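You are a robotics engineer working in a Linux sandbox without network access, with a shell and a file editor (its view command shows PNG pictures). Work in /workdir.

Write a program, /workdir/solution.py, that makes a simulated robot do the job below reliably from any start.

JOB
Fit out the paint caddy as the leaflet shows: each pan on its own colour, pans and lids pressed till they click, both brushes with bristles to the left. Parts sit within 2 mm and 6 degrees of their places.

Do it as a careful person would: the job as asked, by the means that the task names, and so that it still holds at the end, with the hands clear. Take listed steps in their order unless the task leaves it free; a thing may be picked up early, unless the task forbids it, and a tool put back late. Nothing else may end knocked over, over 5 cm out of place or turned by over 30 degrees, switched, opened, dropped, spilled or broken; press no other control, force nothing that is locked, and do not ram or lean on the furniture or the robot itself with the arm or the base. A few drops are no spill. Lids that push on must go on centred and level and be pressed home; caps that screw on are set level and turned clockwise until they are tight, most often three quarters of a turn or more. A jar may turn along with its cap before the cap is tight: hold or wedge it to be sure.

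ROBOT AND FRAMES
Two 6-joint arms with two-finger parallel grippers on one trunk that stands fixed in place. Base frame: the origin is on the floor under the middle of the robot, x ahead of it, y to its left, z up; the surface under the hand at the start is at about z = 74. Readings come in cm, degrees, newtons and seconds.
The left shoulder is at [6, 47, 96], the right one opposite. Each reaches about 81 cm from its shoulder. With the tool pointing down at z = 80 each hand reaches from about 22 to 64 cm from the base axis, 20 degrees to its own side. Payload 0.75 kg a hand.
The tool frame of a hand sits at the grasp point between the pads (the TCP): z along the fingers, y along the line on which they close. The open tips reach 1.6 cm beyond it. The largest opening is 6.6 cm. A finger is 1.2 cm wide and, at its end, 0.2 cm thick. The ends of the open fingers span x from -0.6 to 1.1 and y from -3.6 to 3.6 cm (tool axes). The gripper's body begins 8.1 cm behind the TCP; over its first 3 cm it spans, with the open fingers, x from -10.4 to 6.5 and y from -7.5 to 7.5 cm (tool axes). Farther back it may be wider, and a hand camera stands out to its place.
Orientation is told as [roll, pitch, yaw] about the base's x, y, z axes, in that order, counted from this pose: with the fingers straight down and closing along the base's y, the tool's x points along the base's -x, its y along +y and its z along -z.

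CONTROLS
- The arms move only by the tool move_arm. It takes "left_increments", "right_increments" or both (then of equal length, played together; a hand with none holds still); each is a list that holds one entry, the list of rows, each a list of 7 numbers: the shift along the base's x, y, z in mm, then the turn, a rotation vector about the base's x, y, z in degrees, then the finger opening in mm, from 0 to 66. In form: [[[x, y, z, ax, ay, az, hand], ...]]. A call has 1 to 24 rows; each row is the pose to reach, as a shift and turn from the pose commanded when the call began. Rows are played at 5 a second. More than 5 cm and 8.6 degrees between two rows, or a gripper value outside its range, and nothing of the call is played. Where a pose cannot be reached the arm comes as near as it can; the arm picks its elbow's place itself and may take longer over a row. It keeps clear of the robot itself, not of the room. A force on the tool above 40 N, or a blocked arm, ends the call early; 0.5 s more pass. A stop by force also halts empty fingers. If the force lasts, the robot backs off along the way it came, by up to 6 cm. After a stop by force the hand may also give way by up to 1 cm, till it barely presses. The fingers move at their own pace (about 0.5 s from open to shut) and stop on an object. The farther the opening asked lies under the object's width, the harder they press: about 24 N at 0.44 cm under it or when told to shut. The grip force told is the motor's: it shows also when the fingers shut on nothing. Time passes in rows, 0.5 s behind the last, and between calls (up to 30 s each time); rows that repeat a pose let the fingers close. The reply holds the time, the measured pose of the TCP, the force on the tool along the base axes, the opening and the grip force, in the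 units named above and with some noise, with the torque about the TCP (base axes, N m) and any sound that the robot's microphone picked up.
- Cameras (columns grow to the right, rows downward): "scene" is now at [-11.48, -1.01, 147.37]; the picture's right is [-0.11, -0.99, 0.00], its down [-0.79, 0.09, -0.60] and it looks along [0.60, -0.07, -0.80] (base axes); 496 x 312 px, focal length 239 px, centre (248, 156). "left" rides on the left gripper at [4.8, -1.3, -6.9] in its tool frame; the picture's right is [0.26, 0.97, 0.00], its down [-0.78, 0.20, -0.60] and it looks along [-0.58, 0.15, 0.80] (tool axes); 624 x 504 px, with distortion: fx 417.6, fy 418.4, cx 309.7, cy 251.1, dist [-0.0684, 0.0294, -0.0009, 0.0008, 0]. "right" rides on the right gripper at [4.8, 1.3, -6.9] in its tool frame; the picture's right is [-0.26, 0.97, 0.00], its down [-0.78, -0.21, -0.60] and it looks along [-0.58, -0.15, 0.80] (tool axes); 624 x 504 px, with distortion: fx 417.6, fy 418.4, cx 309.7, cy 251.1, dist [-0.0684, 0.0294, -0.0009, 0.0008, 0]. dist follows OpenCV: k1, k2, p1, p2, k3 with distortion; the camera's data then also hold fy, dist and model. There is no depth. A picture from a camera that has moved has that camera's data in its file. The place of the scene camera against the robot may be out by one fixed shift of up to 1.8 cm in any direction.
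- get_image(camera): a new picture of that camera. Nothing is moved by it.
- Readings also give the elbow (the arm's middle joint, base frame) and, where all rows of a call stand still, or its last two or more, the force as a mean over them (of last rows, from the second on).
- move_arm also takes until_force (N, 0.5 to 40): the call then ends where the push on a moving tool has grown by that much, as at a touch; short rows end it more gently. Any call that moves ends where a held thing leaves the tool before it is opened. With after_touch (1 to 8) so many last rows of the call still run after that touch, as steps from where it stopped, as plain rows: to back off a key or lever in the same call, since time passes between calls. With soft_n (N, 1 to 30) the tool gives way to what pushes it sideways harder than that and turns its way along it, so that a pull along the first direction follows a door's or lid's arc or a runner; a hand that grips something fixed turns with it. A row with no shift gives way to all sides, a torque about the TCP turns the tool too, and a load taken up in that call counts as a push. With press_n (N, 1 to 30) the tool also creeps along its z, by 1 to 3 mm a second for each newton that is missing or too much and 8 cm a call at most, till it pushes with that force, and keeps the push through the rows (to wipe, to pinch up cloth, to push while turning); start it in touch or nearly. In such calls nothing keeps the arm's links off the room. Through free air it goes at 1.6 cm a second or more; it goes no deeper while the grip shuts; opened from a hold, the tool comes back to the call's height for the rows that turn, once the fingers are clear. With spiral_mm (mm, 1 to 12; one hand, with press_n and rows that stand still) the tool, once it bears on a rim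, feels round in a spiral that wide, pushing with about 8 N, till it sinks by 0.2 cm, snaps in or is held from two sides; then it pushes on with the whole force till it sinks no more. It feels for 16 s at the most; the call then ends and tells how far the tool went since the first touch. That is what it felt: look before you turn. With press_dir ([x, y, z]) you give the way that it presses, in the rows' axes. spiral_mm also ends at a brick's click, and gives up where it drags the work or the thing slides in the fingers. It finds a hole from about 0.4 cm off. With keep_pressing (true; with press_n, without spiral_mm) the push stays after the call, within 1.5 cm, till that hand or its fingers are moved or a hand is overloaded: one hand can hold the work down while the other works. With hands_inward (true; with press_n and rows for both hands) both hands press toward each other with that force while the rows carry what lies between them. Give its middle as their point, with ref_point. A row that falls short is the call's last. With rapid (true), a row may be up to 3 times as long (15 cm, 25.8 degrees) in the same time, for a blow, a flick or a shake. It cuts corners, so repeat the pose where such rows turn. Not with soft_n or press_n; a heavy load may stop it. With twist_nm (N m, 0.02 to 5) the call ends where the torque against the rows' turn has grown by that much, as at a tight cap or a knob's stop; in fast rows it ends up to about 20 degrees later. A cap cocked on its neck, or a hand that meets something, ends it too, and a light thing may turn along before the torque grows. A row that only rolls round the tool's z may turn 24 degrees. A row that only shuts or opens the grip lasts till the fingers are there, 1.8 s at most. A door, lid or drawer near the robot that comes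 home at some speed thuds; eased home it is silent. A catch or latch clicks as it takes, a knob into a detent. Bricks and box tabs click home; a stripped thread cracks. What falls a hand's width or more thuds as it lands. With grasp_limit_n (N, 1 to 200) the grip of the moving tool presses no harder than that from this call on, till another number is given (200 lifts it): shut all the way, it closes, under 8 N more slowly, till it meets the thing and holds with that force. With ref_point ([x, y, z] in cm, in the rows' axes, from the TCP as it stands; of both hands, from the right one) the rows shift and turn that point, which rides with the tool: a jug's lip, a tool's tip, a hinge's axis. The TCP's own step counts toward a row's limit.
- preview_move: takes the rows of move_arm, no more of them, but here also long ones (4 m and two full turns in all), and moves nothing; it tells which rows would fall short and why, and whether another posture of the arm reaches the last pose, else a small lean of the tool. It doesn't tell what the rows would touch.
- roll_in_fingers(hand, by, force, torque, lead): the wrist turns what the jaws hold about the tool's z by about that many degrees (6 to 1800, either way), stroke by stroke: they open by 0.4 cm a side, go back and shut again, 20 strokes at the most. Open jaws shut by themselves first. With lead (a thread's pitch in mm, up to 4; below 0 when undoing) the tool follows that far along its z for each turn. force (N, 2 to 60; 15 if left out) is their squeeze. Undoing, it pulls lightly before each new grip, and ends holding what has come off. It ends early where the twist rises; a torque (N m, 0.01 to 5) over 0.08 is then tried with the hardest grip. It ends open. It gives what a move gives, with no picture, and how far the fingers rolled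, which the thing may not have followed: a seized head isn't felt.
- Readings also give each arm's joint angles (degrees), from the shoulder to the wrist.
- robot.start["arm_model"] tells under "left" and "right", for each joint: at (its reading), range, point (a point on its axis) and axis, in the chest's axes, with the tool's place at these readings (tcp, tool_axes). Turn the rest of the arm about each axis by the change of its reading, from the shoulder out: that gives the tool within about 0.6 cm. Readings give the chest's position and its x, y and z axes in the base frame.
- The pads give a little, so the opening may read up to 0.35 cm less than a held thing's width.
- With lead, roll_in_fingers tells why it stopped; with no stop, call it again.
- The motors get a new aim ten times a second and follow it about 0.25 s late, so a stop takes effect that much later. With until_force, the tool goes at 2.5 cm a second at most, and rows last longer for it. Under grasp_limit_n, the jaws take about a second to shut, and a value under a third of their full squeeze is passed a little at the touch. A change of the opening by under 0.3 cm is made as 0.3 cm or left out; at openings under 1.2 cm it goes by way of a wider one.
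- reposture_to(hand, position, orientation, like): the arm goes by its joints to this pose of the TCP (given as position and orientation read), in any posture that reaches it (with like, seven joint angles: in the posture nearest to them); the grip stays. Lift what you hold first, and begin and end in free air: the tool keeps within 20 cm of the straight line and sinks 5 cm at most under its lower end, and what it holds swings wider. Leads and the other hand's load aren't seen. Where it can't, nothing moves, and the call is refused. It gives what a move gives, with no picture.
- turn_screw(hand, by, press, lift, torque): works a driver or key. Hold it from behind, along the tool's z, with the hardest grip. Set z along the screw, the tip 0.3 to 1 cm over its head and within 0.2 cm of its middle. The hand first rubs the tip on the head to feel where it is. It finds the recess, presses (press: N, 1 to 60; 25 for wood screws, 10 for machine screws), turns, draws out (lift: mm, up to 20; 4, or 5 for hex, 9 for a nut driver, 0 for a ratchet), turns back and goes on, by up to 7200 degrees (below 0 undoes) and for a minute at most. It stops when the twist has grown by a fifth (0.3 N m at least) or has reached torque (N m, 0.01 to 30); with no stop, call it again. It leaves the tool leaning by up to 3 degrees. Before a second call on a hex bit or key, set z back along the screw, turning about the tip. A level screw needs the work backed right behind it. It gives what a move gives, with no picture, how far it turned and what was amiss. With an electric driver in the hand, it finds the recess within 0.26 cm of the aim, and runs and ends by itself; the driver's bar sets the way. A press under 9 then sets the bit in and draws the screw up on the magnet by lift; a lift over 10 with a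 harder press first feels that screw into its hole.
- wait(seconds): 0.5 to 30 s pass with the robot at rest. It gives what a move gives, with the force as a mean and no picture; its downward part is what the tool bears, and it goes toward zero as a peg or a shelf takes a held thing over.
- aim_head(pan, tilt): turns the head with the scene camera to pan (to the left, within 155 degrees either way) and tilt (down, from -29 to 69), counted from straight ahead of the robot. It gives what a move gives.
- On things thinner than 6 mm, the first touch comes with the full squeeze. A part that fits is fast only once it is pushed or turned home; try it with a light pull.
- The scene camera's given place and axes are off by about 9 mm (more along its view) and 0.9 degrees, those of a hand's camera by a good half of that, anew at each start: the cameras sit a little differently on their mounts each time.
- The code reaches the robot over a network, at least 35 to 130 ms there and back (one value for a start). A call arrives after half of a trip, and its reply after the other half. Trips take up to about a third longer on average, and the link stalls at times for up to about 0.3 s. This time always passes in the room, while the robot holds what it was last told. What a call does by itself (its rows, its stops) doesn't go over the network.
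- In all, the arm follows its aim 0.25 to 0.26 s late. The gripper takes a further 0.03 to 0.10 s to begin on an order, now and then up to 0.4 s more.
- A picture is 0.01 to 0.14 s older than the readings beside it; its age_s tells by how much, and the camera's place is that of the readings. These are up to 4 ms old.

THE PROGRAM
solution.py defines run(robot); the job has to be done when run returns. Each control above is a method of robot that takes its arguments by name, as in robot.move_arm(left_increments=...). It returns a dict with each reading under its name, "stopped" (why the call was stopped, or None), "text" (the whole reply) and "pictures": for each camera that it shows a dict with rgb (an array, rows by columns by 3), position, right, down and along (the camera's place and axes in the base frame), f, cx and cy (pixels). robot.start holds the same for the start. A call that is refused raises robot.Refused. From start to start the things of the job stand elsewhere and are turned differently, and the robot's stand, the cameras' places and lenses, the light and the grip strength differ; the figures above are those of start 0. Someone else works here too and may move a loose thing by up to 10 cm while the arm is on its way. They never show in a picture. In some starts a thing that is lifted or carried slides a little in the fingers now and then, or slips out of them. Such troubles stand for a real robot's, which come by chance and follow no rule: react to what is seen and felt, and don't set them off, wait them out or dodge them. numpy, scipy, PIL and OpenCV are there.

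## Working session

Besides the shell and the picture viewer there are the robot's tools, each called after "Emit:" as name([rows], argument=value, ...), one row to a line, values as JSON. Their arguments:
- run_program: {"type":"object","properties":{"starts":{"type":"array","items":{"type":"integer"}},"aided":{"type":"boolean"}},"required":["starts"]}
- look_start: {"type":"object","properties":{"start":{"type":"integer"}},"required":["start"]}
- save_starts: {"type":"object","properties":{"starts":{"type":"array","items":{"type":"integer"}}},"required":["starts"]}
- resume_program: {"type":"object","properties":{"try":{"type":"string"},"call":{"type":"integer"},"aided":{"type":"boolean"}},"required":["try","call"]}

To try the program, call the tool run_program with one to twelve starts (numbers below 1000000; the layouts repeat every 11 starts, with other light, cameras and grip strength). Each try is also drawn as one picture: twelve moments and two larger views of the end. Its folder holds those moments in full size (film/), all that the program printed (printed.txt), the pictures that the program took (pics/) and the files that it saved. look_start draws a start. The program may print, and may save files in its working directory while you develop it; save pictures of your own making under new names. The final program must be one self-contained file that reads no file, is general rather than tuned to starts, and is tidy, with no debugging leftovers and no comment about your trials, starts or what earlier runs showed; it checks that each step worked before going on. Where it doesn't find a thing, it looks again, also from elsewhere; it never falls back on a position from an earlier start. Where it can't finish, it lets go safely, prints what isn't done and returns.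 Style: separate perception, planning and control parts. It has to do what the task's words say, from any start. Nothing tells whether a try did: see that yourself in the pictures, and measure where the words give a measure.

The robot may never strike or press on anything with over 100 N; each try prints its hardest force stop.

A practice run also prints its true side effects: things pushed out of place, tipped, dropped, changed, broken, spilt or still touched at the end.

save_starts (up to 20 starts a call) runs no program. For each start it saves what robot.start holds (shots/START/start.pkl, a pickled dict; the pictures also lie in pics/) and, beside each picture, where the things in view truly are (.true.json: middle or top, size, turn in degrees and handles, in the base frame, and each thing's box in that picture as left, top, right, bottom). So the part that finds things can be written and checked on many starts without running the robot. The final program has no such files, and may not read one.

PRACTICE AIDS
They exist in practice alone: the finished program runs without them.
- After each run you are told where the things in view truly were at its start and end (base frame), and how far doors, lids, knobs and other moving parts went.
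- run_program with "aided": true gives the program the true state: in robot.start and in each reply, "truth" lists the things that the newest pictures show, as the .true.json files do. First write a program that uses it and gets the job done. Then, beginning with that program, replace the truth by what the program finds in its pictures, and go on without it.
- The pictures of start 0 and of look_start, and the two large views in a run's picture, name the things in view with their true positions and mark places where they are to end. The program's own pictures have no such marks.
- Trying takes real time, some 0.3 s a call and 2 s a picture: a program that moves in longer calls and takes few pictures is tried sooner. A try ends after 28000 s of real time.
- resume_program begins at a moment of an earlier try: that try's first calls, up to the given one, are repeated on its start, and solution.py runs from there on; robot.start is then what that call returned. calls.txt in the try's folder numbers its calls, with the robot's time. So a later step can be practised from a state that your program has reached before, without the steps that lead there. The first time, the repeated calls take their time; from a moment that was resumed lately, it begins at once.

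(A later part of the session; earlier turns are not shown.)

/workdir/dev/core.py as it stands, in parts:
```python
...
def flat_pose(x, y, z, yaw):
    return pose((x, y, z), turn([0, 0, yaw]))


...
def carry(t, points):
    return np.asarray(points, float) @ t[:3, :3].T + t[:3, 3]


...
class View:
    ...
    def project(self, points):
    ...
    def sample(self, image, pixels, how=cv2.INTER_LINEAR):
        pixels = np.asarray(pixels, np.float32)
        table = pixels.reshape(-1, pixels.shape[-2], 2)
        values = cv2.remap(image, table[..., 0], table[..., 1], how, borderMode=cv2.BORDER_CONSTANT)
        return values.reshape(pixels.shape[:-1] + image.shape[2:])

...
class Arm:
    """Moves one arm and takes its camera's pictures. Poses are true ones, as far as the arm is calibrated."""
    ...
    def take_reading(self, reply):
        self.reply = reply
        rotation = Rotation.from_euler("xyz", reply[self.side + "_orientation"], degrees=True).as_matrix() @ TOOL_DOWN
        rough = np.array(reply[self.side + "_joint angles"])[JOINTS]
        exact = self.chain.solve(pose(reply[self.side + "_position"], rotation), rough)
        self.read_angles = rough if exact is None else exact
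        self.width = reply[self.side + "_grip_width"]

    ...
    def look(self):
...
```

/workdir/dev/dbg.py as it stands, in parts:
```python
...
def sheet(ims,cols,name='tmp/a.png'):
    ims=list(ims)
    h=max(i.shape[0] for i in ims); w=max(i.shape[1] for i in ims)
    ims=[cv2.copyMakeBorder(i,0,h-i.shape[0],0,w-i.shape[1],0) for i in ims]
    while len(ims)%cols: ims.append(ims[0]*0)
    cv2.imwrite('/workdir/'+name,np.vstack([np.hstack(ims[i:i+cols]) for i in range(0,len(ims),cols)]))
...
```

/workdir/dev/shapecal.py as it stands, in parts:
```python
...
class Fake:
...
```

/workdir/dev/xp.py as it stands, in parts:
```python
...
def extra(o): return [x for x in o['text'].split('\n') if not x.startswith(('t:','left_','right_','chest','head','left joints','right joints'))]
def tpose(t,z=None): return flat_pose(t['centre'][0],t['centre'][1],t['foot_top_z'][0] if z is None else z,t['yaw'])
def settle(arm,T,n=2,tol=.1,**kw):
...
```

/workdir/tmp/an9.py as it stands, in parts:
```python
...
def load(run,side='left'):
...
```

Emit:
run_program(starts=[12,13,14], aided=true)

```text
start 12: the program ran to its end; ended at 78 s after 82 calls; force stops 0; side effects: none; picture: runs/017_start12/film.png
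truly, at the start (base frame, cm): paint caddy middle [47.5, -4.2, 75.6], turned -82.0 degrees; steel water cup middle [65.2, -5.4, 75.8], turned 20.0 degrees; china mixing dish middle [51.0, -45.1, 74.9], turned 88.0 degrees; pocket brush middle [66.8, -31.8, 76.0], turned -158.0 degrees; steel water cup middle [40.8, -45.3, 75.8], turned -96.0 degrees; china mixing dish middle [63.2, -48.4, 74.9], turned -156.0 degrees; pocket brush middle [70.9, -30.0, 76.0], turned -158.0 degrees; yellow paint pan middle [36.9, 32.4, 74.8], turned 85.0 degrees; orange paint pan middle [59.8, 28.2, 74.8], turned -119.0 degrees; red paint pan middle [58.0, 19.5, 74.8], turned -74.0 degrees; pink paint pan middle [60.2, 34.7, 74.8], turned -60.0 degrees; purple paint pan middle [33.5, 16.8, 74.8], turned 35.0 degrees; blue paint pan middle [46.5, 28.0, 74.8], turned 141.0 degrees; teal paint pan middle [68.2, 25.9, 74.8], turned 145.0 degrees; green paint pan middle [52.4, 23.2, 74.8], turned -156.0 degrees; gold paint pan middle [63.3, 8.4, 74.8], turned 140.0 degrees
truly, at the end (base frame, cm): paint caddy middle [47.5, -4.2, 75.6], turned -82.0 degrees; steel water cup middle [65.2, -5.4, 75.8], turned 20.0 degrees; china mixing dish middle [51.0, -45.1, 74.9], turned 88.0 degrees; pocket brush middle [66.8, -31.8, 76.0], turned -158.0 degrees; steel water cup middle [40.8, -45.3, 75.8], turned -96.0 degrees; china mixing dish middle [63.2, -48.4, 74.9], turned -156.0 degrees; pocket brush middle [70.9, -30.0, 76.0], turned -158.0 degrees; white paint pan middle [52.7, 41.8, 74.8], turned -75.0 degrees; yellow paint pan middle [36.9, 32.4, 74.8], turned 85.0 degrees; orange paint pan middle [59.8, 28.2, 74.8], turned -119.0 degrees; red paint pan middle [58.0, 19.5, 74.8],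 turned -74.0 degrees; purple paint pan middle [33.5, 16.8, 74.8], turned 35.0 degrees; blue paint pan middle [46.5, 28.0, 74.8], turned 141.0 degrees; green paint pan middle [52.4, 23.2, 74.8], turned -156.0 degrees; gold paint pan middle [63.3, 8.4, 74.8], turned 140.0 degrees; brown paint pan middle [47.9, 42.4, 74.8], turned -16.0 degrees
left (np.float64(0.88), 548) [0.69]; left (np.float64(0.91), 486) [0.65]; left (np.float64(0.97), 736) [0.25]; left (np.float64(0.96), 789) [0.15]; left (np.float64(0.94), 801) [0.1]; left (np.float64(0.95), 669) [0.07]; left (np.float64(0.98), 343) [0.06]; 
 [47.4  -4.41] -82.35380941390109 [0.06 0.7 ] [-0.36 -0.46  0.55  2.29 -0.94  2.53] [-0.6   0.27  0.42  0.12  0.25 -0.18]
right None [0.06 0.7 ]; right (np.float64(0.88), 552) [0.69]; right (np.float64(0.96), 618) [0.55]; right (np.float64(0.93), 667) [0.18]; right (np.float64(0.98), 670) [0.17]; right (np.float64(0.95), 662) [0.13]; right (np.float64(0.94), 689) [0.08]; 
 [47.59 -4.23] -82.15300557372132 [0.06 0.08] [-1.11 -0.55  0.42  3.26  0.37 -0.38] [ 0.6  -0.21 -0.32  0.48 -0.43  0.  ]

start 13: the program crashed; ended at 48 s after 52 calls; force stops 1, the hardest at 40 N; side effects: none; picture: runs/017_start13/film.png
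truly, at the start (base frame, cm): paint caddy middle [56.9, 8.1, 75.6], turned -88.0 degrees; steel water cup middle [38.5, 9.4, 75.8], turned -60.0 degrees; china mixing dish middle [37.1, -34.2, 74.9], turned 136.0 degrees; pocket brush middle [63.7, -23.0, 76.0], turned -168.0 degrees; steel water cup middle [53.5, -26.9, 75.8], turned -173.0 degrees; china mixing dish middle [39.9, -12.5, 74.9], turned -137.0 degrees; pocket brush middle [68.0, -22.0, 76.0], turned -168.0 degrees; white paint pan middle [51.0, 41.0, 74.8], turned -142.0 degrees; yellow paint pan middle [31.5, 32.2, 74.8], turned -125.0 degrees; orange paint pan middle [67.5, 32.7, 74.8], turned -11.0 degrees; red paint pan middle [55.5, 29.8, 74.8], turned 36.0 degrees; pink paint pan middle [63.9, 52.9, 74.8], turned -67.0 degrees; purple paint pan middle [39.5, 19.5, 74.8], turned -28.0 degrees; blue paint pan middle [57.7, 36.5, 74.8], turned 71.0 degrees; teal paint pan middle [69.8, 41.0, 74.8], turned 167.0 degrees; green paint pan middle [41.5, 32.6, 74.8], turned 165.0 degrees
truly, at the end (base frame, cm): paint caddy middle [56.9, 8.1, 75.6], turned -88.0 degrees; steel water cup middle [38.5, 9.4, 75.8], turned -60.0 degrees; china mixing dish middle [37.1, -34.2, 74.9], turned 136.0 degrees; pocket brush middle [63.7, -23.0, 76.0], turned -168.0 degrees; steel water cup middle [53.5, -26.9, 75.8], turned -173.0 degrees; china mixing dish middle [39.9, -12.5, 74.9], turned -137.0 degrees; white paint pan middle [51.0, 41.0, 74.8], turned -142.0 degrees; yellow paint pan middle [31.5, 32.2, 74.8], turned -125.0 degrees; orange paint pan middle [67.5, 32.7, 74.8], turned -11.0 degrees; red paint pan middle [55.5, 29.8, 74.8], turned 36.0 degrees; pink paint pan middle [63.9, 52.9, 74.8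], turned -67.0 degrees; purple paint pan middle [39.5, 19.5, 74.8], turned -28.0 degrees; blue paint pan middle [57.7, 36.5, 74.8], turned 71.0 degrees; teal paint pan middle [69.8, 41.0, 74.8], turned 167.0 degrees; green paint pan middle [41.5, 32.6, 74.8], turned 165.0 degrees; gold paint pan middle [69.8, 27.0, 74.8], turned -2.0 degrees
left (np.float64(0.9), 552) [0.69]; left (np.float64(0.94), 636) [0.5]; left (np.float64(0.9), 656) [0.18]; left (np.float64(0.9), 679) [0.12]; left (np.float64(0.95), 643) [0.09]; left (np.float64(0.94), 399) [0.08]; left (np.float64(0.97), 375) [0.08]; 
 [55.44  6.46] -88.95219137077741 [0.08 0.7 ] [ 1.71  1.35 -1.54 -0.49  2.76 -3.11] [ 0.41  0.2  -1.04  0.59  0.33  0.19]
right (np.float64(0.93), 535) [0.68]; right (np.float64(0.92), 745) [1.19]; right (np.float64(0.92), 814) [0.34]; right (np.float64(0.94), 713) [0.18]; right (np.float64(0.93), 659) [0.17]; right (np.float64(0.97), 632) [0.16]; right (np.float64(0.98), 572) [0.15]; 
 [56.54  7.88] -87.4106669221272 [0.08 0.14] [-0.53  0.35 -0.21  1.03  1.12 -0.38] [-0.39 -0.29 -0.01  0.18 -0.26 -0.01]
Traceback (most recent call last):
  File "solution.py", line 23, in run
    a.move((T,9)); a.look(); note('survey')
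    ~~~~~~^^^^^^^
  File "/workdir/dev/core.py", line 714, in move
    raise Trouble(f"the {self.side} arm was stopped on its way: {self.reply['stopped']}")
core.Trouble: the right arm was stopped on its way: stopped in row 3 (right hand): the force on the tool passed its limit at 40 N (the readings are from after the stop); the commanded pose is now the measured one

start 14: the program ran to its end; ended at 68 s after 78 calls; force stops 0; side effects: none; picture: runs/017_start14/film.png
truly, at the start (base frame, cm): paint caddy middle [45.3, 10.9, 75.6], turned 35.0 degrees; steel water cup middle [47.5, -21.4, 75.8], turned 13.0 degrees; china mixing dish middle [58.8, -32.5, 74.9], turned 148.0 degrees; pocket brush middle [67.6, -14.2, 76.0], turned 149.0 degrees; steel water cup middle [36.8, -25.4, 75.8], turned -4.0 degrees; china mixing dish middle [30.5, -25.3, 74.9], turned 157.0 degrees; pocket brush middle [71.4, -16.4, 76.0], turned 149.0 degrees; white paint pan middle [54.9, 53.5, 74.8], turned -126.0 degrees; yellow paint pan middle [37.0, 41.2, 74.8], turned -53.0 degrees; orange paint pan middle [68.4, 40.6, 74.8], turned 175.0 degrees; red paint pan middle [47.4, 34.2, 74.8], turned 3.0 degrees; pink paint pan middle [72.3, 47.4, 74.8], turned -71.0 degrees; purple paint pan middle [32.3, 30.6, 74.8], turned 5.0 degrees; blue paint pan middle [53.5, 34.9, 74.8], turned 144.0 degrees; teal paint pan middle [55.7, 41.2, 74.8], turned -141.0 degrees; green paint pan middle [40.8, 36.0, 74.8], turned 53.0 degrees
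truly, at the end (base frame, cm): paint caddy middle [45.3, 10.9, 75.6], turned 35.0 degrees; steel water cup middle [47.5, -21.4, 75.8], turned 13.0 degrees; china mixing dish middle [58.8, -32.5, 74.9], turned 148.0 degrees; pocket brush middle [67.6, -14.2, 76.0], turned 149.0 degrees; steel water cup middle [36.8, -25.4, 75.8], turned -4.0 degrees; china mixing dish middle [30.5, -25.3, 74.9], turned 157.0 degrees; pocket brush middle [71.4, -16.4, 76.0], turned 149.0 degrees; white paint pan middle [54.9, 53.5, 74.8], turned -126.0 degrees; yellow paint pan middle [37.0, 41.2, 74.8], turned -53.0 degrees; orange paint pan middle [68.4, 40.6, 74.8], turned 175.0 degrees; red paint pan middle [47.4, 34.2, 74.8], turned 3.0 degrees; purple paint pan middle [32.3, 30.6, 74.8], turned 5.0 degrees; blue paint pan middle [53.5, 34.9, 74.8], turned 144.0 degrees; teal paint pan middle [55.7, 41.2, 74.8], turned -141.0 degrees; green paint pan middle [40.8, 36.0, 74.8], turned 53.0 degrees; gold paint pan middle [63.5, 37.0, 74.8], turned -105.0 degrees
left (np.float64(0.98), 709) [0.69]; left (np.float64(0.97), 615) [0.55]; left (np.float64(0.94), 580) [0.14]; left (np.float64(0.92), 561) [0.1]; left (np.float64(0.93), 662) [0.08]; left (np.float64(0.95), 619) [0.07]; left (np.float64(0.96), 644) [0.07]; 
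 [45.88 10.74] 34.69482500996662 [0.07 0.7 ] [ 0.18  0.27 -0.16 -0.18 -1.67  2.37] [-0.39  0.23  0.25 -0.56 -0.5  -0.19]
right (np.float64(0.94), 799) [0.69]; right (np.float64(0.88), 661) [0.56]; right (np.float64(0.96), 567) [0.23]; right (np.float64(0.95), 828) [0.15]; right (np.float64(0.93), 801) [0.11]; right (np.float64(0.96), 523) [0.07]; right (np.float64(0.93), 439) [0.07]; 
 [45.95 10.82] 34.809916621632375 [0.07 0.07] [-0.42  0.15 -0.45  0.66 -0.49 -4.52] [-0.14  0.09  0.08 -0.16 -0.3  -0.25]
```

```bash
cd /workdir; python3 - <<'E'
import pickle,glob,numpy as np
for f in sorted(glob.glob('runs/01[7-9]*/log.pkl')):
    l=pickle.load(open(f,'rb'))[1:]; print(f,l[0][2]['real'][0]%10000,l[-1][2]['real'][1]%10000)
    for n in('move_arm','get_image'): print(n,sum(x[0]==n for x in l),np.mean([x[2]['real'][1]-x[2]['real'][0] for x in l if x[0]==n]))
E
```

```text
runs/017_start12/log.pkl 2579.347510576248 2703.991734266281
move_arm 42 1.6914041212626867
get_image 39 1.1894041697184246
runs/017_start13/log.pkl 2579.3789117336273 2664.7165694236755
move_arm 27 1.7507879734039307
get_image 24 1.2600054045518239
runs/017_start14/log.pkl 2577.814973592758 2693.515600681305
move_arm 40 1.6008876025676728
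get_image 37 1.205433362239116
```

```bash
cd /workdir; python3 - <<'E'
import pickle,glob,numpy as np
np.set_printoptions(precision=1,suppress=True,linewidth=200)
l=pickle.load(open('runs/017_start13/log.pkl','rb'))
for n,kw,o in l[-3:]:
    if n=='move_arm':
        print(np.array(kw['right_increments'][0])); print('\n'.join(x for x in o['text'].split('\n') if not x.startswith(('left','chest','head'))))
for f in sorted(glob.glob('runs/017*/log.pkl')):
    l=pickle.load(open(f,'rb'))[1:]
    print([ (len(list(kw.values())[0][0]),round(float(np.linalg.norm(o[list(kw)[0].split('_')[0]+'_wrist_force'])))) for n,kw,o in l if n=='move_arm'])
E
```

```text
[[ 29.3   8.4 -20.3   4.3   8.   -9.3  66. ]
 [ 61.4  18.4 -33.7   9.3  15.8 -17.7  66. ]
 [ 94.   29.  -47.   14.3  23.8 -24.9  66. ]]
t: 45.3
right_position: [49.18, 7.66, 85.29]
right_orientation: [34.5, -0.4, -18.0]
right_wrist_force: [-8.7, -11.0, 1.8]
right_ft_torque: [-0.2, 0.03, 0.07]
right_grip_width: 6.6
right_grasp_force: 0.0
right_joint angles: [48.0, 62.0, 0.0, 33.9, 16.5, 53.0, 59.5]
right_elbow: [25.59, -25.21, 104.8]
right joints allow a turn about the tool's z of: [110.0, -230.0]
[[ -13.9  -68.1   42.3  -11.    -4.4   12.7   66. ]
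 [ -27.3 -131.6   81.5  -20.5   -6.    26.2   66. ]
 [ -40.7 -195.   120.8  -28.4   -5.4   39.8   66. ]
 [ -54.2 -258.4  160.2  -34.1   -2.4   53.5   66. ]
 [ -66.6 -320.8  202.3  -36.9    1.9   66.7   66. ]]
t: 47.7
right_position: [47.17, 2.27, 82.97]
right_orientation: [23.1, -2.6, -6.3]
right_wrist_force: [-5.9, -4.3, -0.3]
right_ft_torque: [-0.17, -0.1, -0.05]
right_grip_width: 6.6
right_grasp_force: 0.0
right_joint angles: [46.5, 55.6, 0.0, 47.3, 14.1, 57.7, 46.6]
right_elbow: [25.41, -26.62, 107.99]
right joints allow a turn about the tool's z of: [120.0, -220.0]
stops so far: 1, the hardest at 40 N
stopped in row 3 (right hand): the force on the tool passed its limit at 40 N (the readings are from after the stop); the commanded pose is now the measured one
[(5, 3), (5, 4), (9, 13), (2, 15), (5, 11), (2, 9), (2, 3), (7, 14), (3, 12), (6, 4), (3, 12), (3, 13), (4, 7), (2, 4), (3, 2), (5, 6), (4, 7), (4, 16), (6, 5), (9, 13), (3, 18), (3, 10), (6, 13), (3, 13), (5, 17), (3, 18), (6, 7), (2, 16), (4, 14), (3, 6), (5, 7), (5, 7), (10, 8), (4, 2), (5, 6), (5, 8), (5, 7), (4, 11), (5, 7), (6, 17), (5, 19), (5, 6)]
[(4, 4), (5, 9), (10, 12), (8, 10), (3, 4), (2, 5), (5, 17), (4, 13), (2, 5), (5, 4), (4, 12), (3, 11), (4, 13), (4, 7), (2, 10), (3, 8), (3, 7), (5, 8), (4, 7), (8, 15), (2, 11), (6, 11), (4, 18), (2, 15), (4, 13), (3, 14), (5, 7)]
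[(3, 7), (6, 4), (9, 8), (2, 16), (6, 8), (3, 7), (8, 5), (3, 15), (3, 11), (4, 15), (3, 13), (2, 10), (2, 9), (3, 11), (4, 8), (4, 4), (6, 8), (4, 13), (5, 7), (10, 14), (3, 9), (3, 15), (6, 6), (3, 13), (5, 11), (4, 15), (4, 19), (3, 15), (2, 10), (2, 9), (2, 7), (4, 4), (4, 16), (6, 4), (5, 4), (5, 10), (5, 5), (6, 17), (5, 16), (6, 6)]
```

View /workdir/runs/017_start13/film.png

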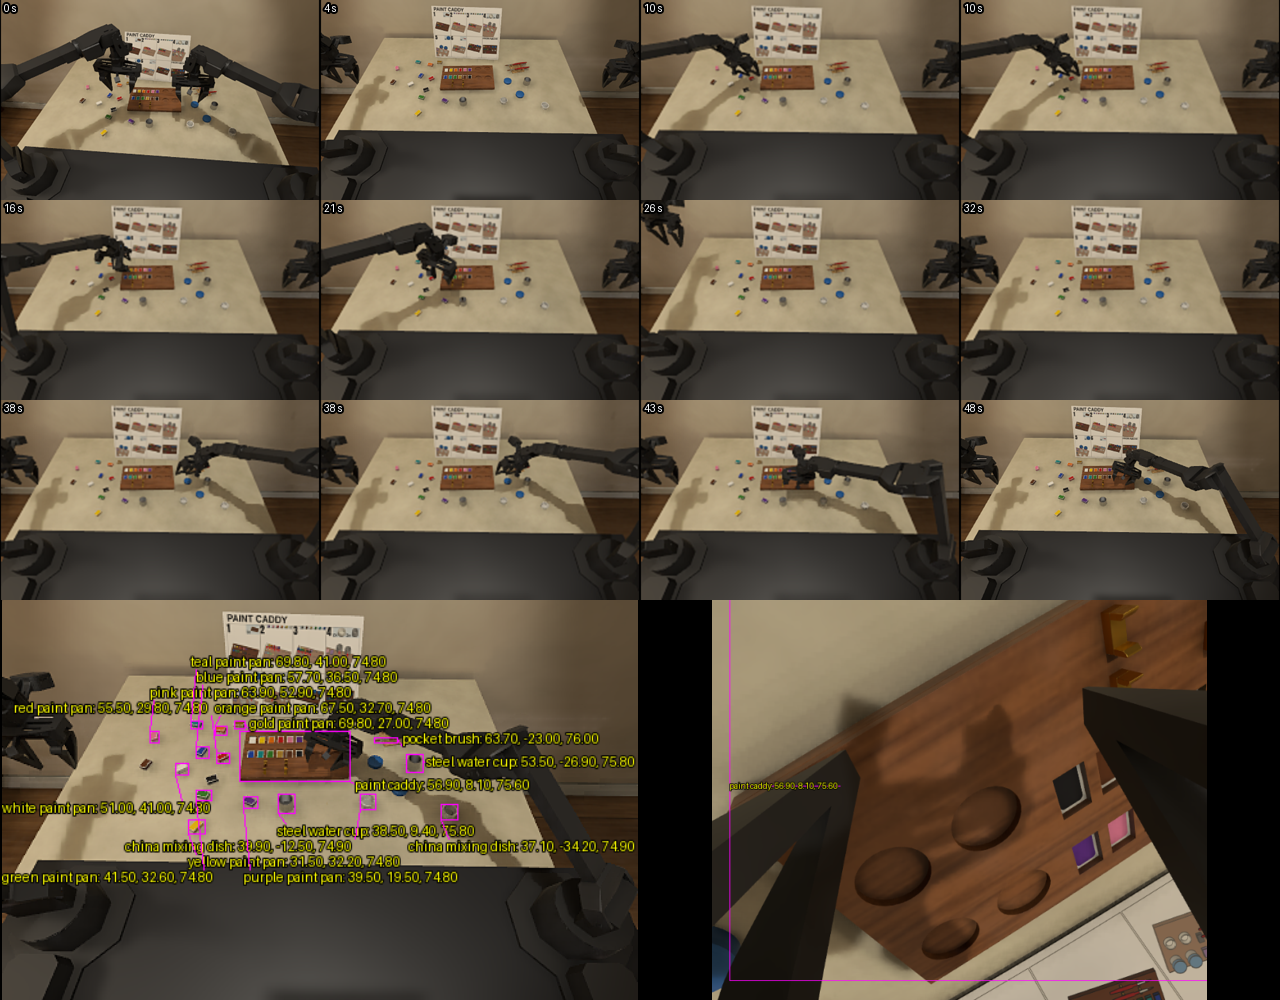

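```bash
cd /workdir; cat >> dev/shapecal.py <<'E'
def allviews(run):
    """calibrated views of a data run, with tags"""
    log=pickle.load(open(f'/workdir/runs/{run}/log.pkl','rb')); cal,C,known=pickle.load(open(f'/workdir/runs/{run}/cal.pkl','rb')); out=[]
    r=Fake(log); arms={s:Arm(r,s) for s in('left','right')}
    for a,c in zip(arms.values(),cal): a.offsets,a.mount=c; a.finger_margin=6
    for i,(n,kw,o) in enumerate(log[1:],1):
        if n=='get_image' and kw['camera']!='scene':
            r.pic=o; a=arms[kw['camera']]; v=a.look(); v.truth=o.get('truth'); v.tag=o.get('tag',''); v.index=i; v.side=a.side; v.width=a.width; out.append(v)
        elif 'left_position' in o:
            for a in arms.values(): a.take_reading(o)
    return out,C,known
def bright(v): return np.clip(255*(v.rgb/230)**.8,0,255).astype(np.uint8)[:,:,::-1].copy()
E
python3 - <<'E'
import sys; sys.path.insert(0,'/workdir/dev')
from shapecal import *
vs,C,known=allviews('017_start14')
s=[bright(v) for v in vs if v.tag=='survey']; print(len(s)); sheet(s[:4]+s[-5:],3)
sheet([bright(v) for v in vs if v.tag.startswith('close') and v.side=='right'][:9],3,'tmp/b.png')
E
```

```text
14
```

View /workdir/tmp/a.png

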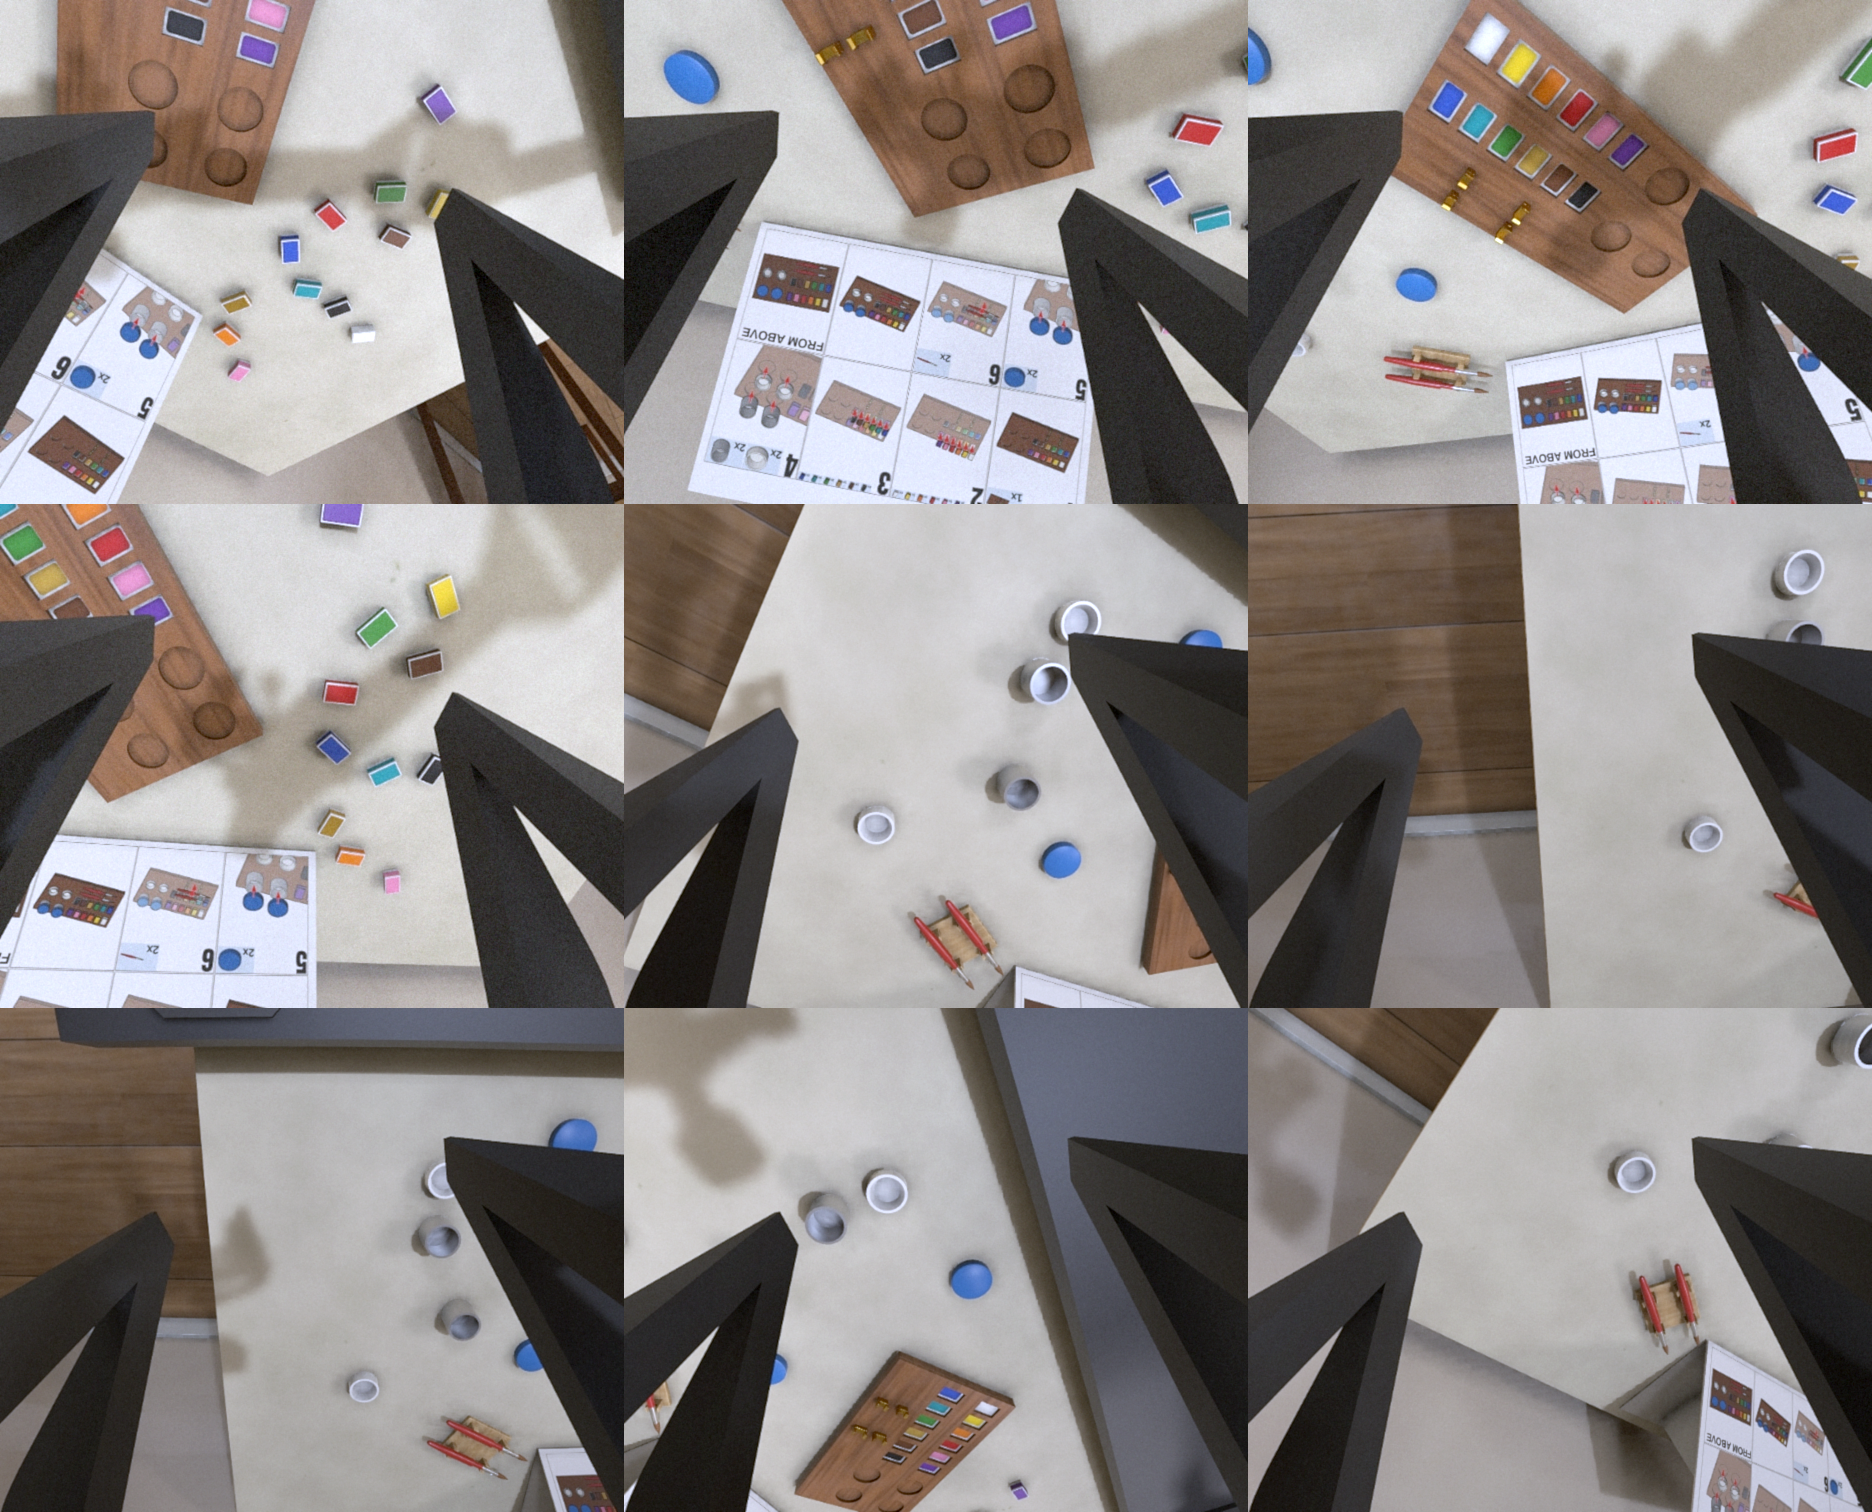

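View /workdir/tmp/b.png

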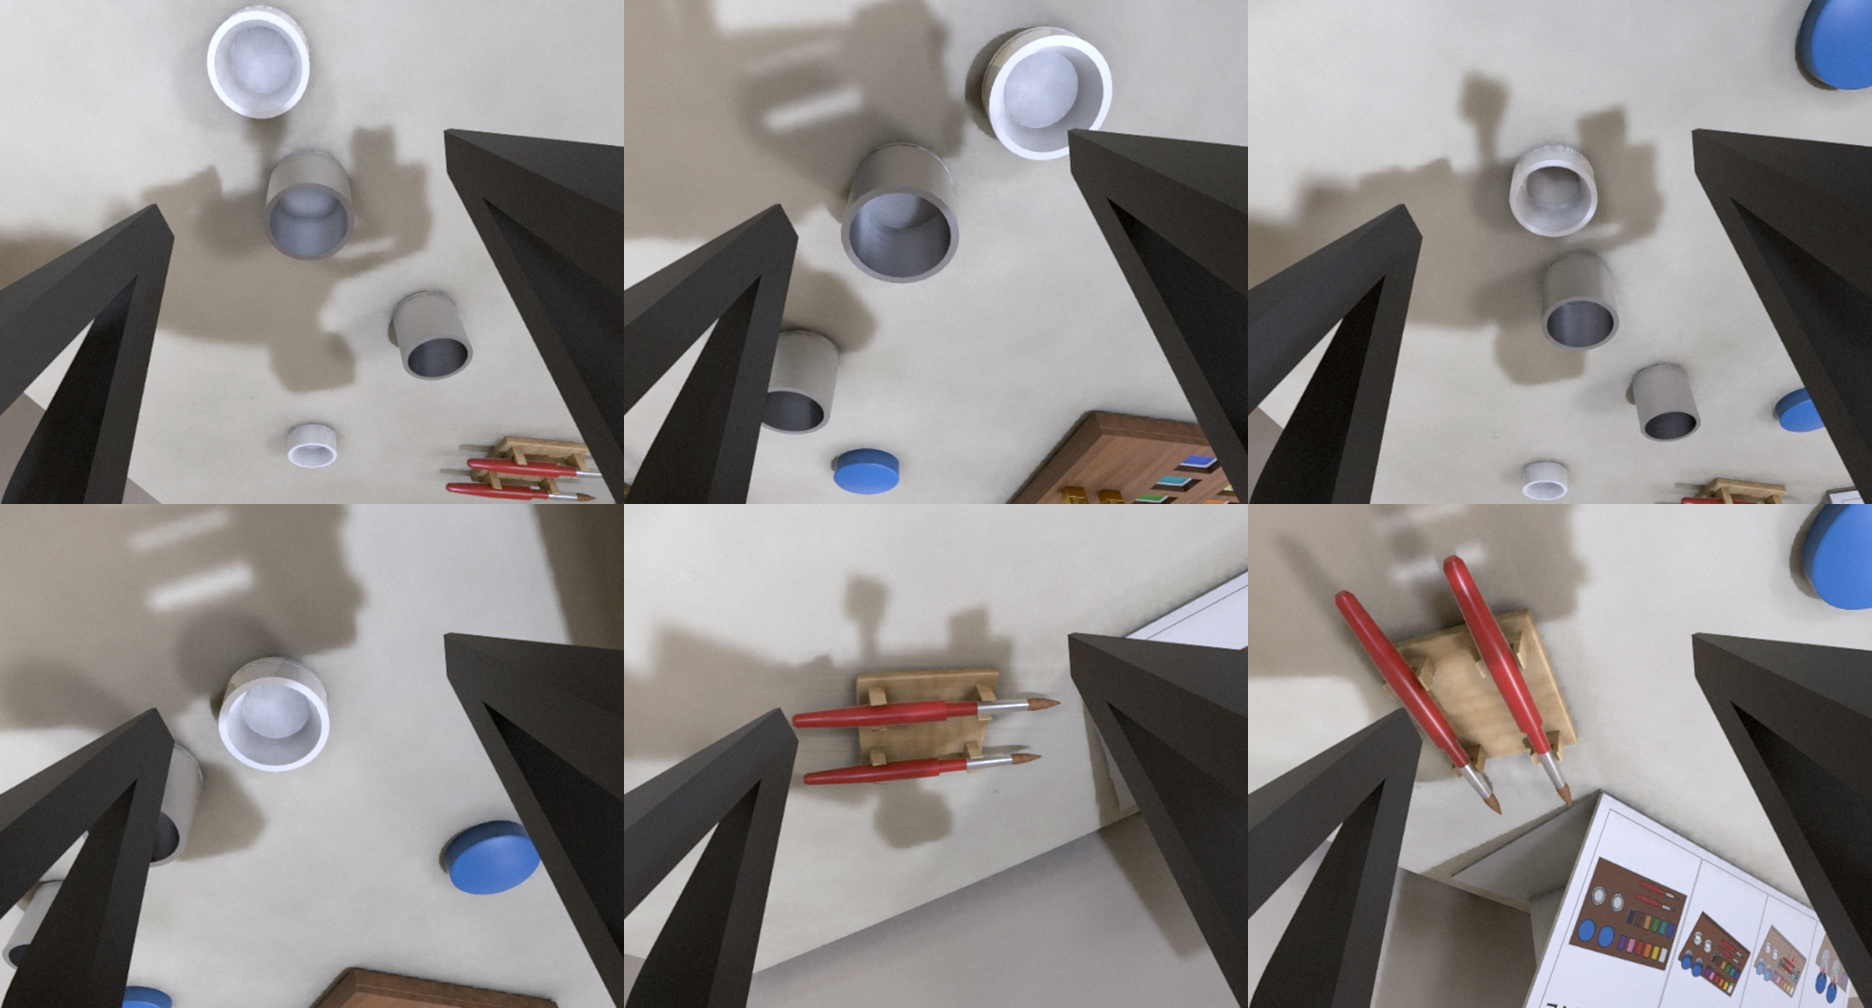

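```bash
cd /workdir; python3 - <<'E'
import sys; sys.path.insert(0,'/workdir/dev')
from shapecal import *
for run in ('017_start12','017_start14'):
    vs,C,known=allviews(run)
    print(sorted({(t['name'],tuple(t['size']),tuple(t['foot_top_z'])) for t in known if 'pan' not in t['name'] or 'red' in t['name']}), len(known))
    print([(v.index,v.tag) for v in vs if v.tag.startswith('close')])
    print([t['centre'] for t in known if 'lid' in t['name']])
vs,C,known=allviews('017_start14')
v=[v for v in vs if v.tag=='close brush'][0]
b=min([t for t in known if 'brush' in t['name']],key=lambda t:t['centre'][0]); print(b)
ims=[]
for v in [v for v in vs if v.tag=='close brush']:
    T=flat_pose(*b['centre'],b['yaw']-90)
    xs,ys=np.meshgrid(np.arange(-9,9,.01),np.arange(-1.5,1.5,.01))
    im=v.sample(bright(v),v.project(carry(T,np.stack([xs,ys,0*xs],-1))),cv2.INTER_CUBIC)
    for x in range(-9,9): cv2.line(im,(900+x*100,0),(900+x*100,15),(0,0,0)); cv2.putText(im,str(x),(900+x*100+3,14),0,.45,(0,0,0))
    ims.append(im)
sheet(ims,1)
E
```

```text
[('china mixing dish', (4.0, 4.0, 1.8), (74.0, 75.8)), ('paint caddy', (31.2, 18.5, 3.2), (74.0, 77.1)), ('pocket brush', (1.2, 1.2, 15.0), (75.4, 76.6)), ('red paint pan', (2.0, 3.2, 1.6), (74.0, 75.5)), ('steel water cup', (4.0, 4.0, 3.6), (74.0, 77.6)), ('water cup lid', (4.7, 4.7, 1.2), (74.0, 75.1))] 20
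[(32, 'close white'), (34, 'close black'), (36, 'close gold'), (67, 'close cup'), (69, 'close cup'), (71, 'close dish'), (73, 'close dish'), (75, 'close lid'), (77, 'close lid'), (79, 'close brush'), (81, 'close brush')]
[[42.7, -30.6, 74.6]]
[('china mixing dish', (4.0, 4.0, 1.8), (74.0, 75.8)), ('paint caddy', (31.2, 18.5, 3.2), (74.0, 77.1)), ('pocket brush', (1.2, 1.2, 15.0), (75.4, 76.6)), ('red paint pan', (2.0, 3.2, 1.6), (74.0, 75.5)), ('steel water cup', (4.0, 4.0, 3.6), (74.0, 77.6))] 17
[(34, 'close white'), (36, 'close gold'), (67, 'close cup'), (69, 'close cup'), (71, 'close dish'), (73, 'close dish'), (75, 'close brush'), (77, 'close brush')]
[]
{'name': 'pocket brush', 'centre': [67.6, -14.2, 76.0], 'size': [1.2, 1.2, 15.0], 'yaw': 149.0, 'tilt': 90, 'foot_top_z': [75.4, 76.6]}
```

View /workdir/tmp/a.png

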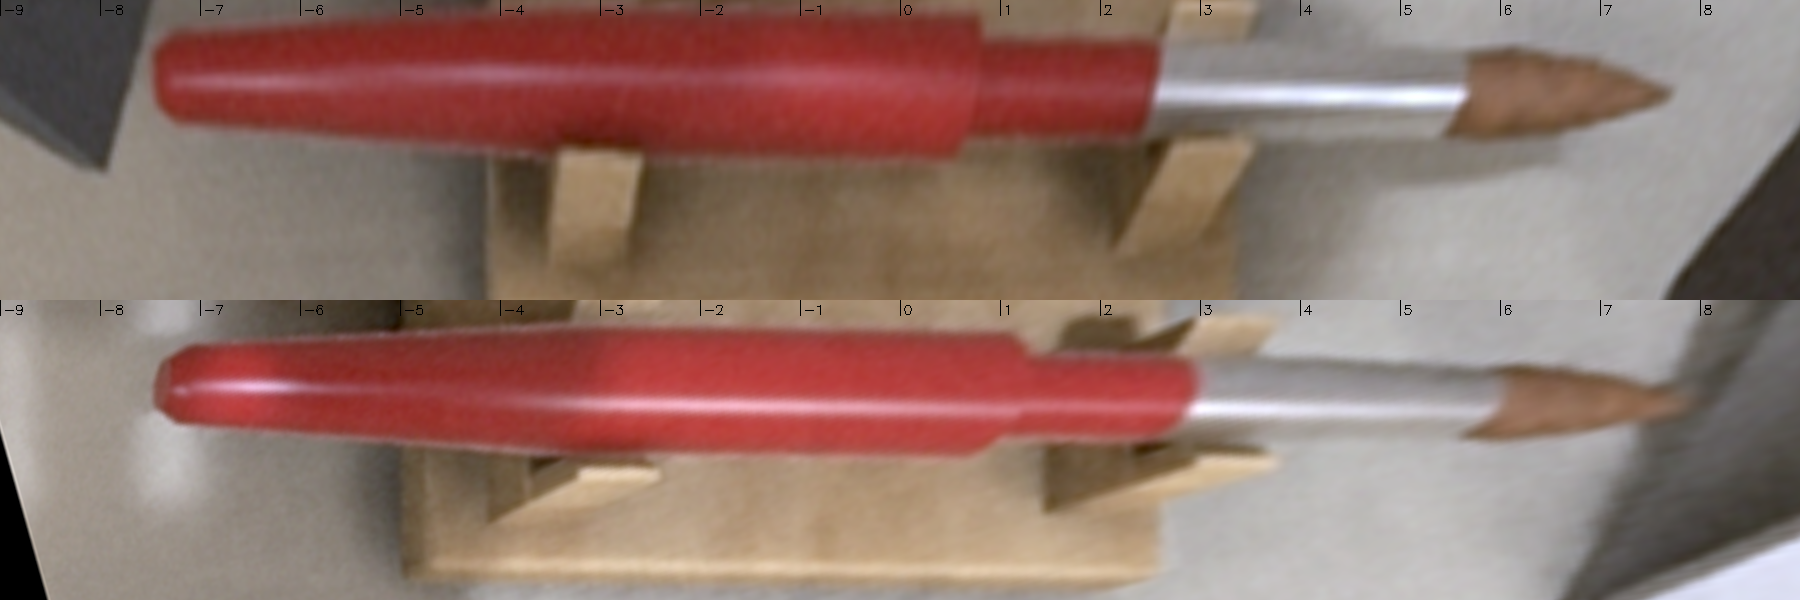

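```bash
cd /workdir; python3 - <<'E'
import cv2,numpy as np
im=cv2.imread('runs/003_start0/pics/012_left.png'); c=cv2.resize(im[70:220,90:270],None,fx=6,fy=6,interpolation=cv2.INTER_CUBIC); c=np.clip(255*(c/220.)**.7,0,255).astype(np.uint8)
im=cv2.imread('runs/003_start0/pics/005_left.png'); d=cv2.resize(im[30:143,175:310],None,fx=8,fy=8,interpolation=cv2.INTER_CUBIC); d=np.clip(255*(d/220.)**.7,0,255).astype(np.uint8)
cv2.imwrite('tmp/a.png',np.hstack([c[:900,100:],d[:900,100:]]))
E
```

```text
(no output)
```

View /workdir/tmp/a.png

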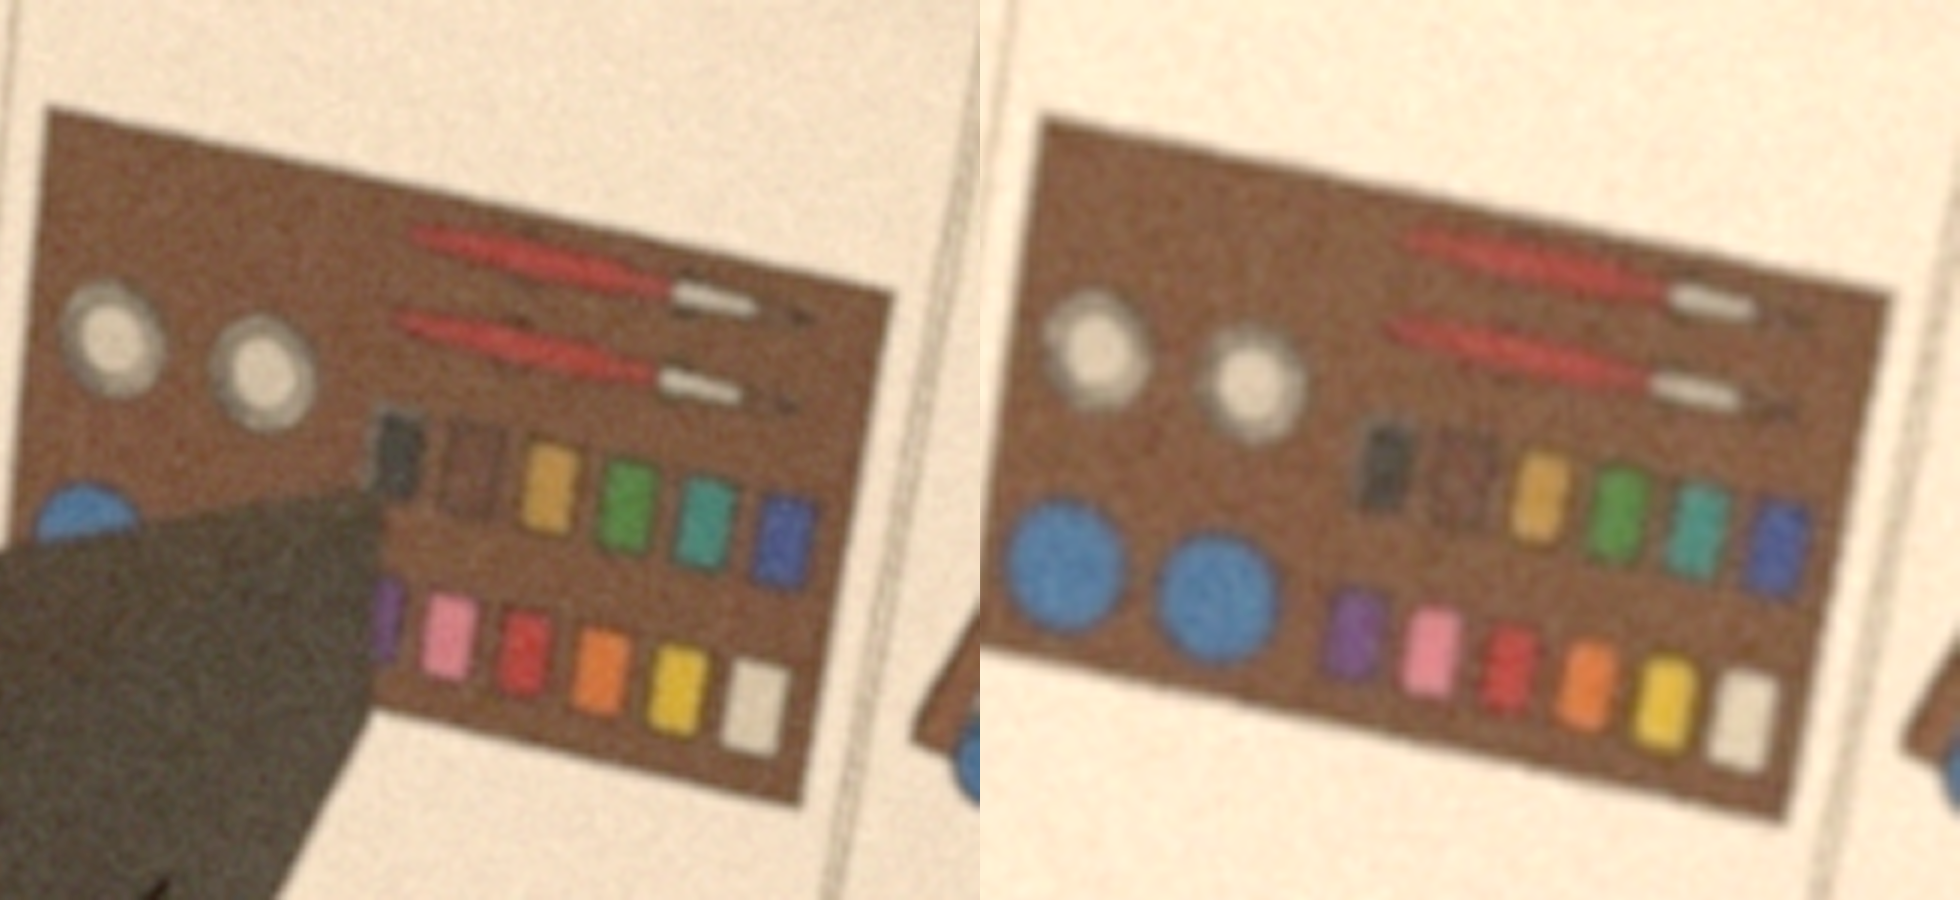

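```bash
cd /workdir; python3 - <<'E'
import sys; sys.path.insert(0,'/workdir/dev')
from shapecal import *
import json
ims=[]
for name,pts in (('005',[((1043-980+100)/8+175,115/8+30,15.6,-9.25),((1895-880)/8+175,295/8+30,-15.6,-9.25),((1786-880)/8+175,826/8+30,-15.6,9.25),((1064-880)/8+175,566/8+30,12.2,5.75),((1219-880)/8+175,599/8+30,6.4,5.75)]),
                 ('012',[((48+100)/6+90,104/6+70,15.6,-9.25),((896+100)/6+90,292/6+70,-15.6,-9.25),((802+100)/6+90,807/6+70,-15.6,9.25),((112+100)/6+90,341/6+70,12.2,-1.75),((449+100)/6+90,636/6+70,-1.7,5.95)])):
    im=cv2.imread(f'runs/003_start0/pics/{name}_left.png'); K=np.array([[417.6,0,309.2],[0,418.4,250.6],[0,0,1]]); D=np.array([-0.0684,0.0294,-0.0009,0.0008,0])
    P=np.array(pts); u=cv2.undistortPoints((P[:,:2]-.5).reshape(-1,1,2),K,D).reshape(-1,2); H=cv2.findHomography(P[:,2:],u)[0]
    xs,ys=np.meshgrid(np.arange(-17,17,.02),np.arange(2,-10,-.02)); q=cv2.perspectiveTransform(np.stack([xs,ys],-1),H).reshape(-1,2)
    px=cv2.projectPoints(np.c_[q,np.ones(len(q))],np.zeros(3),np.zeros(3),K,D)[0].reshape(xs.shape+(2,)).astype(np.float32)
    o=cv2.remap(im,px[...,0],px[...,1],cv2.INTER_CUBIC); o=np.clip(255*(o/200.)**.7,0,255).astype(np.uint8)
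    for x in (-12.5,-10.5,-7.45,2.5,-13.3,1.2,-1.85,-8.15): cv2.line(o,(int((x+17)*50),0),(int((x+17)*50),600),(0,255,0))
    for y in (-4.8,-7.8,-.05): cv2.line(o,(0,int((2-y)*50)),(1700,int((2-y)*50)),(0,255,0))
    ims.append(o)
sheet(ims,1)
E
```

```text
(no output)
```

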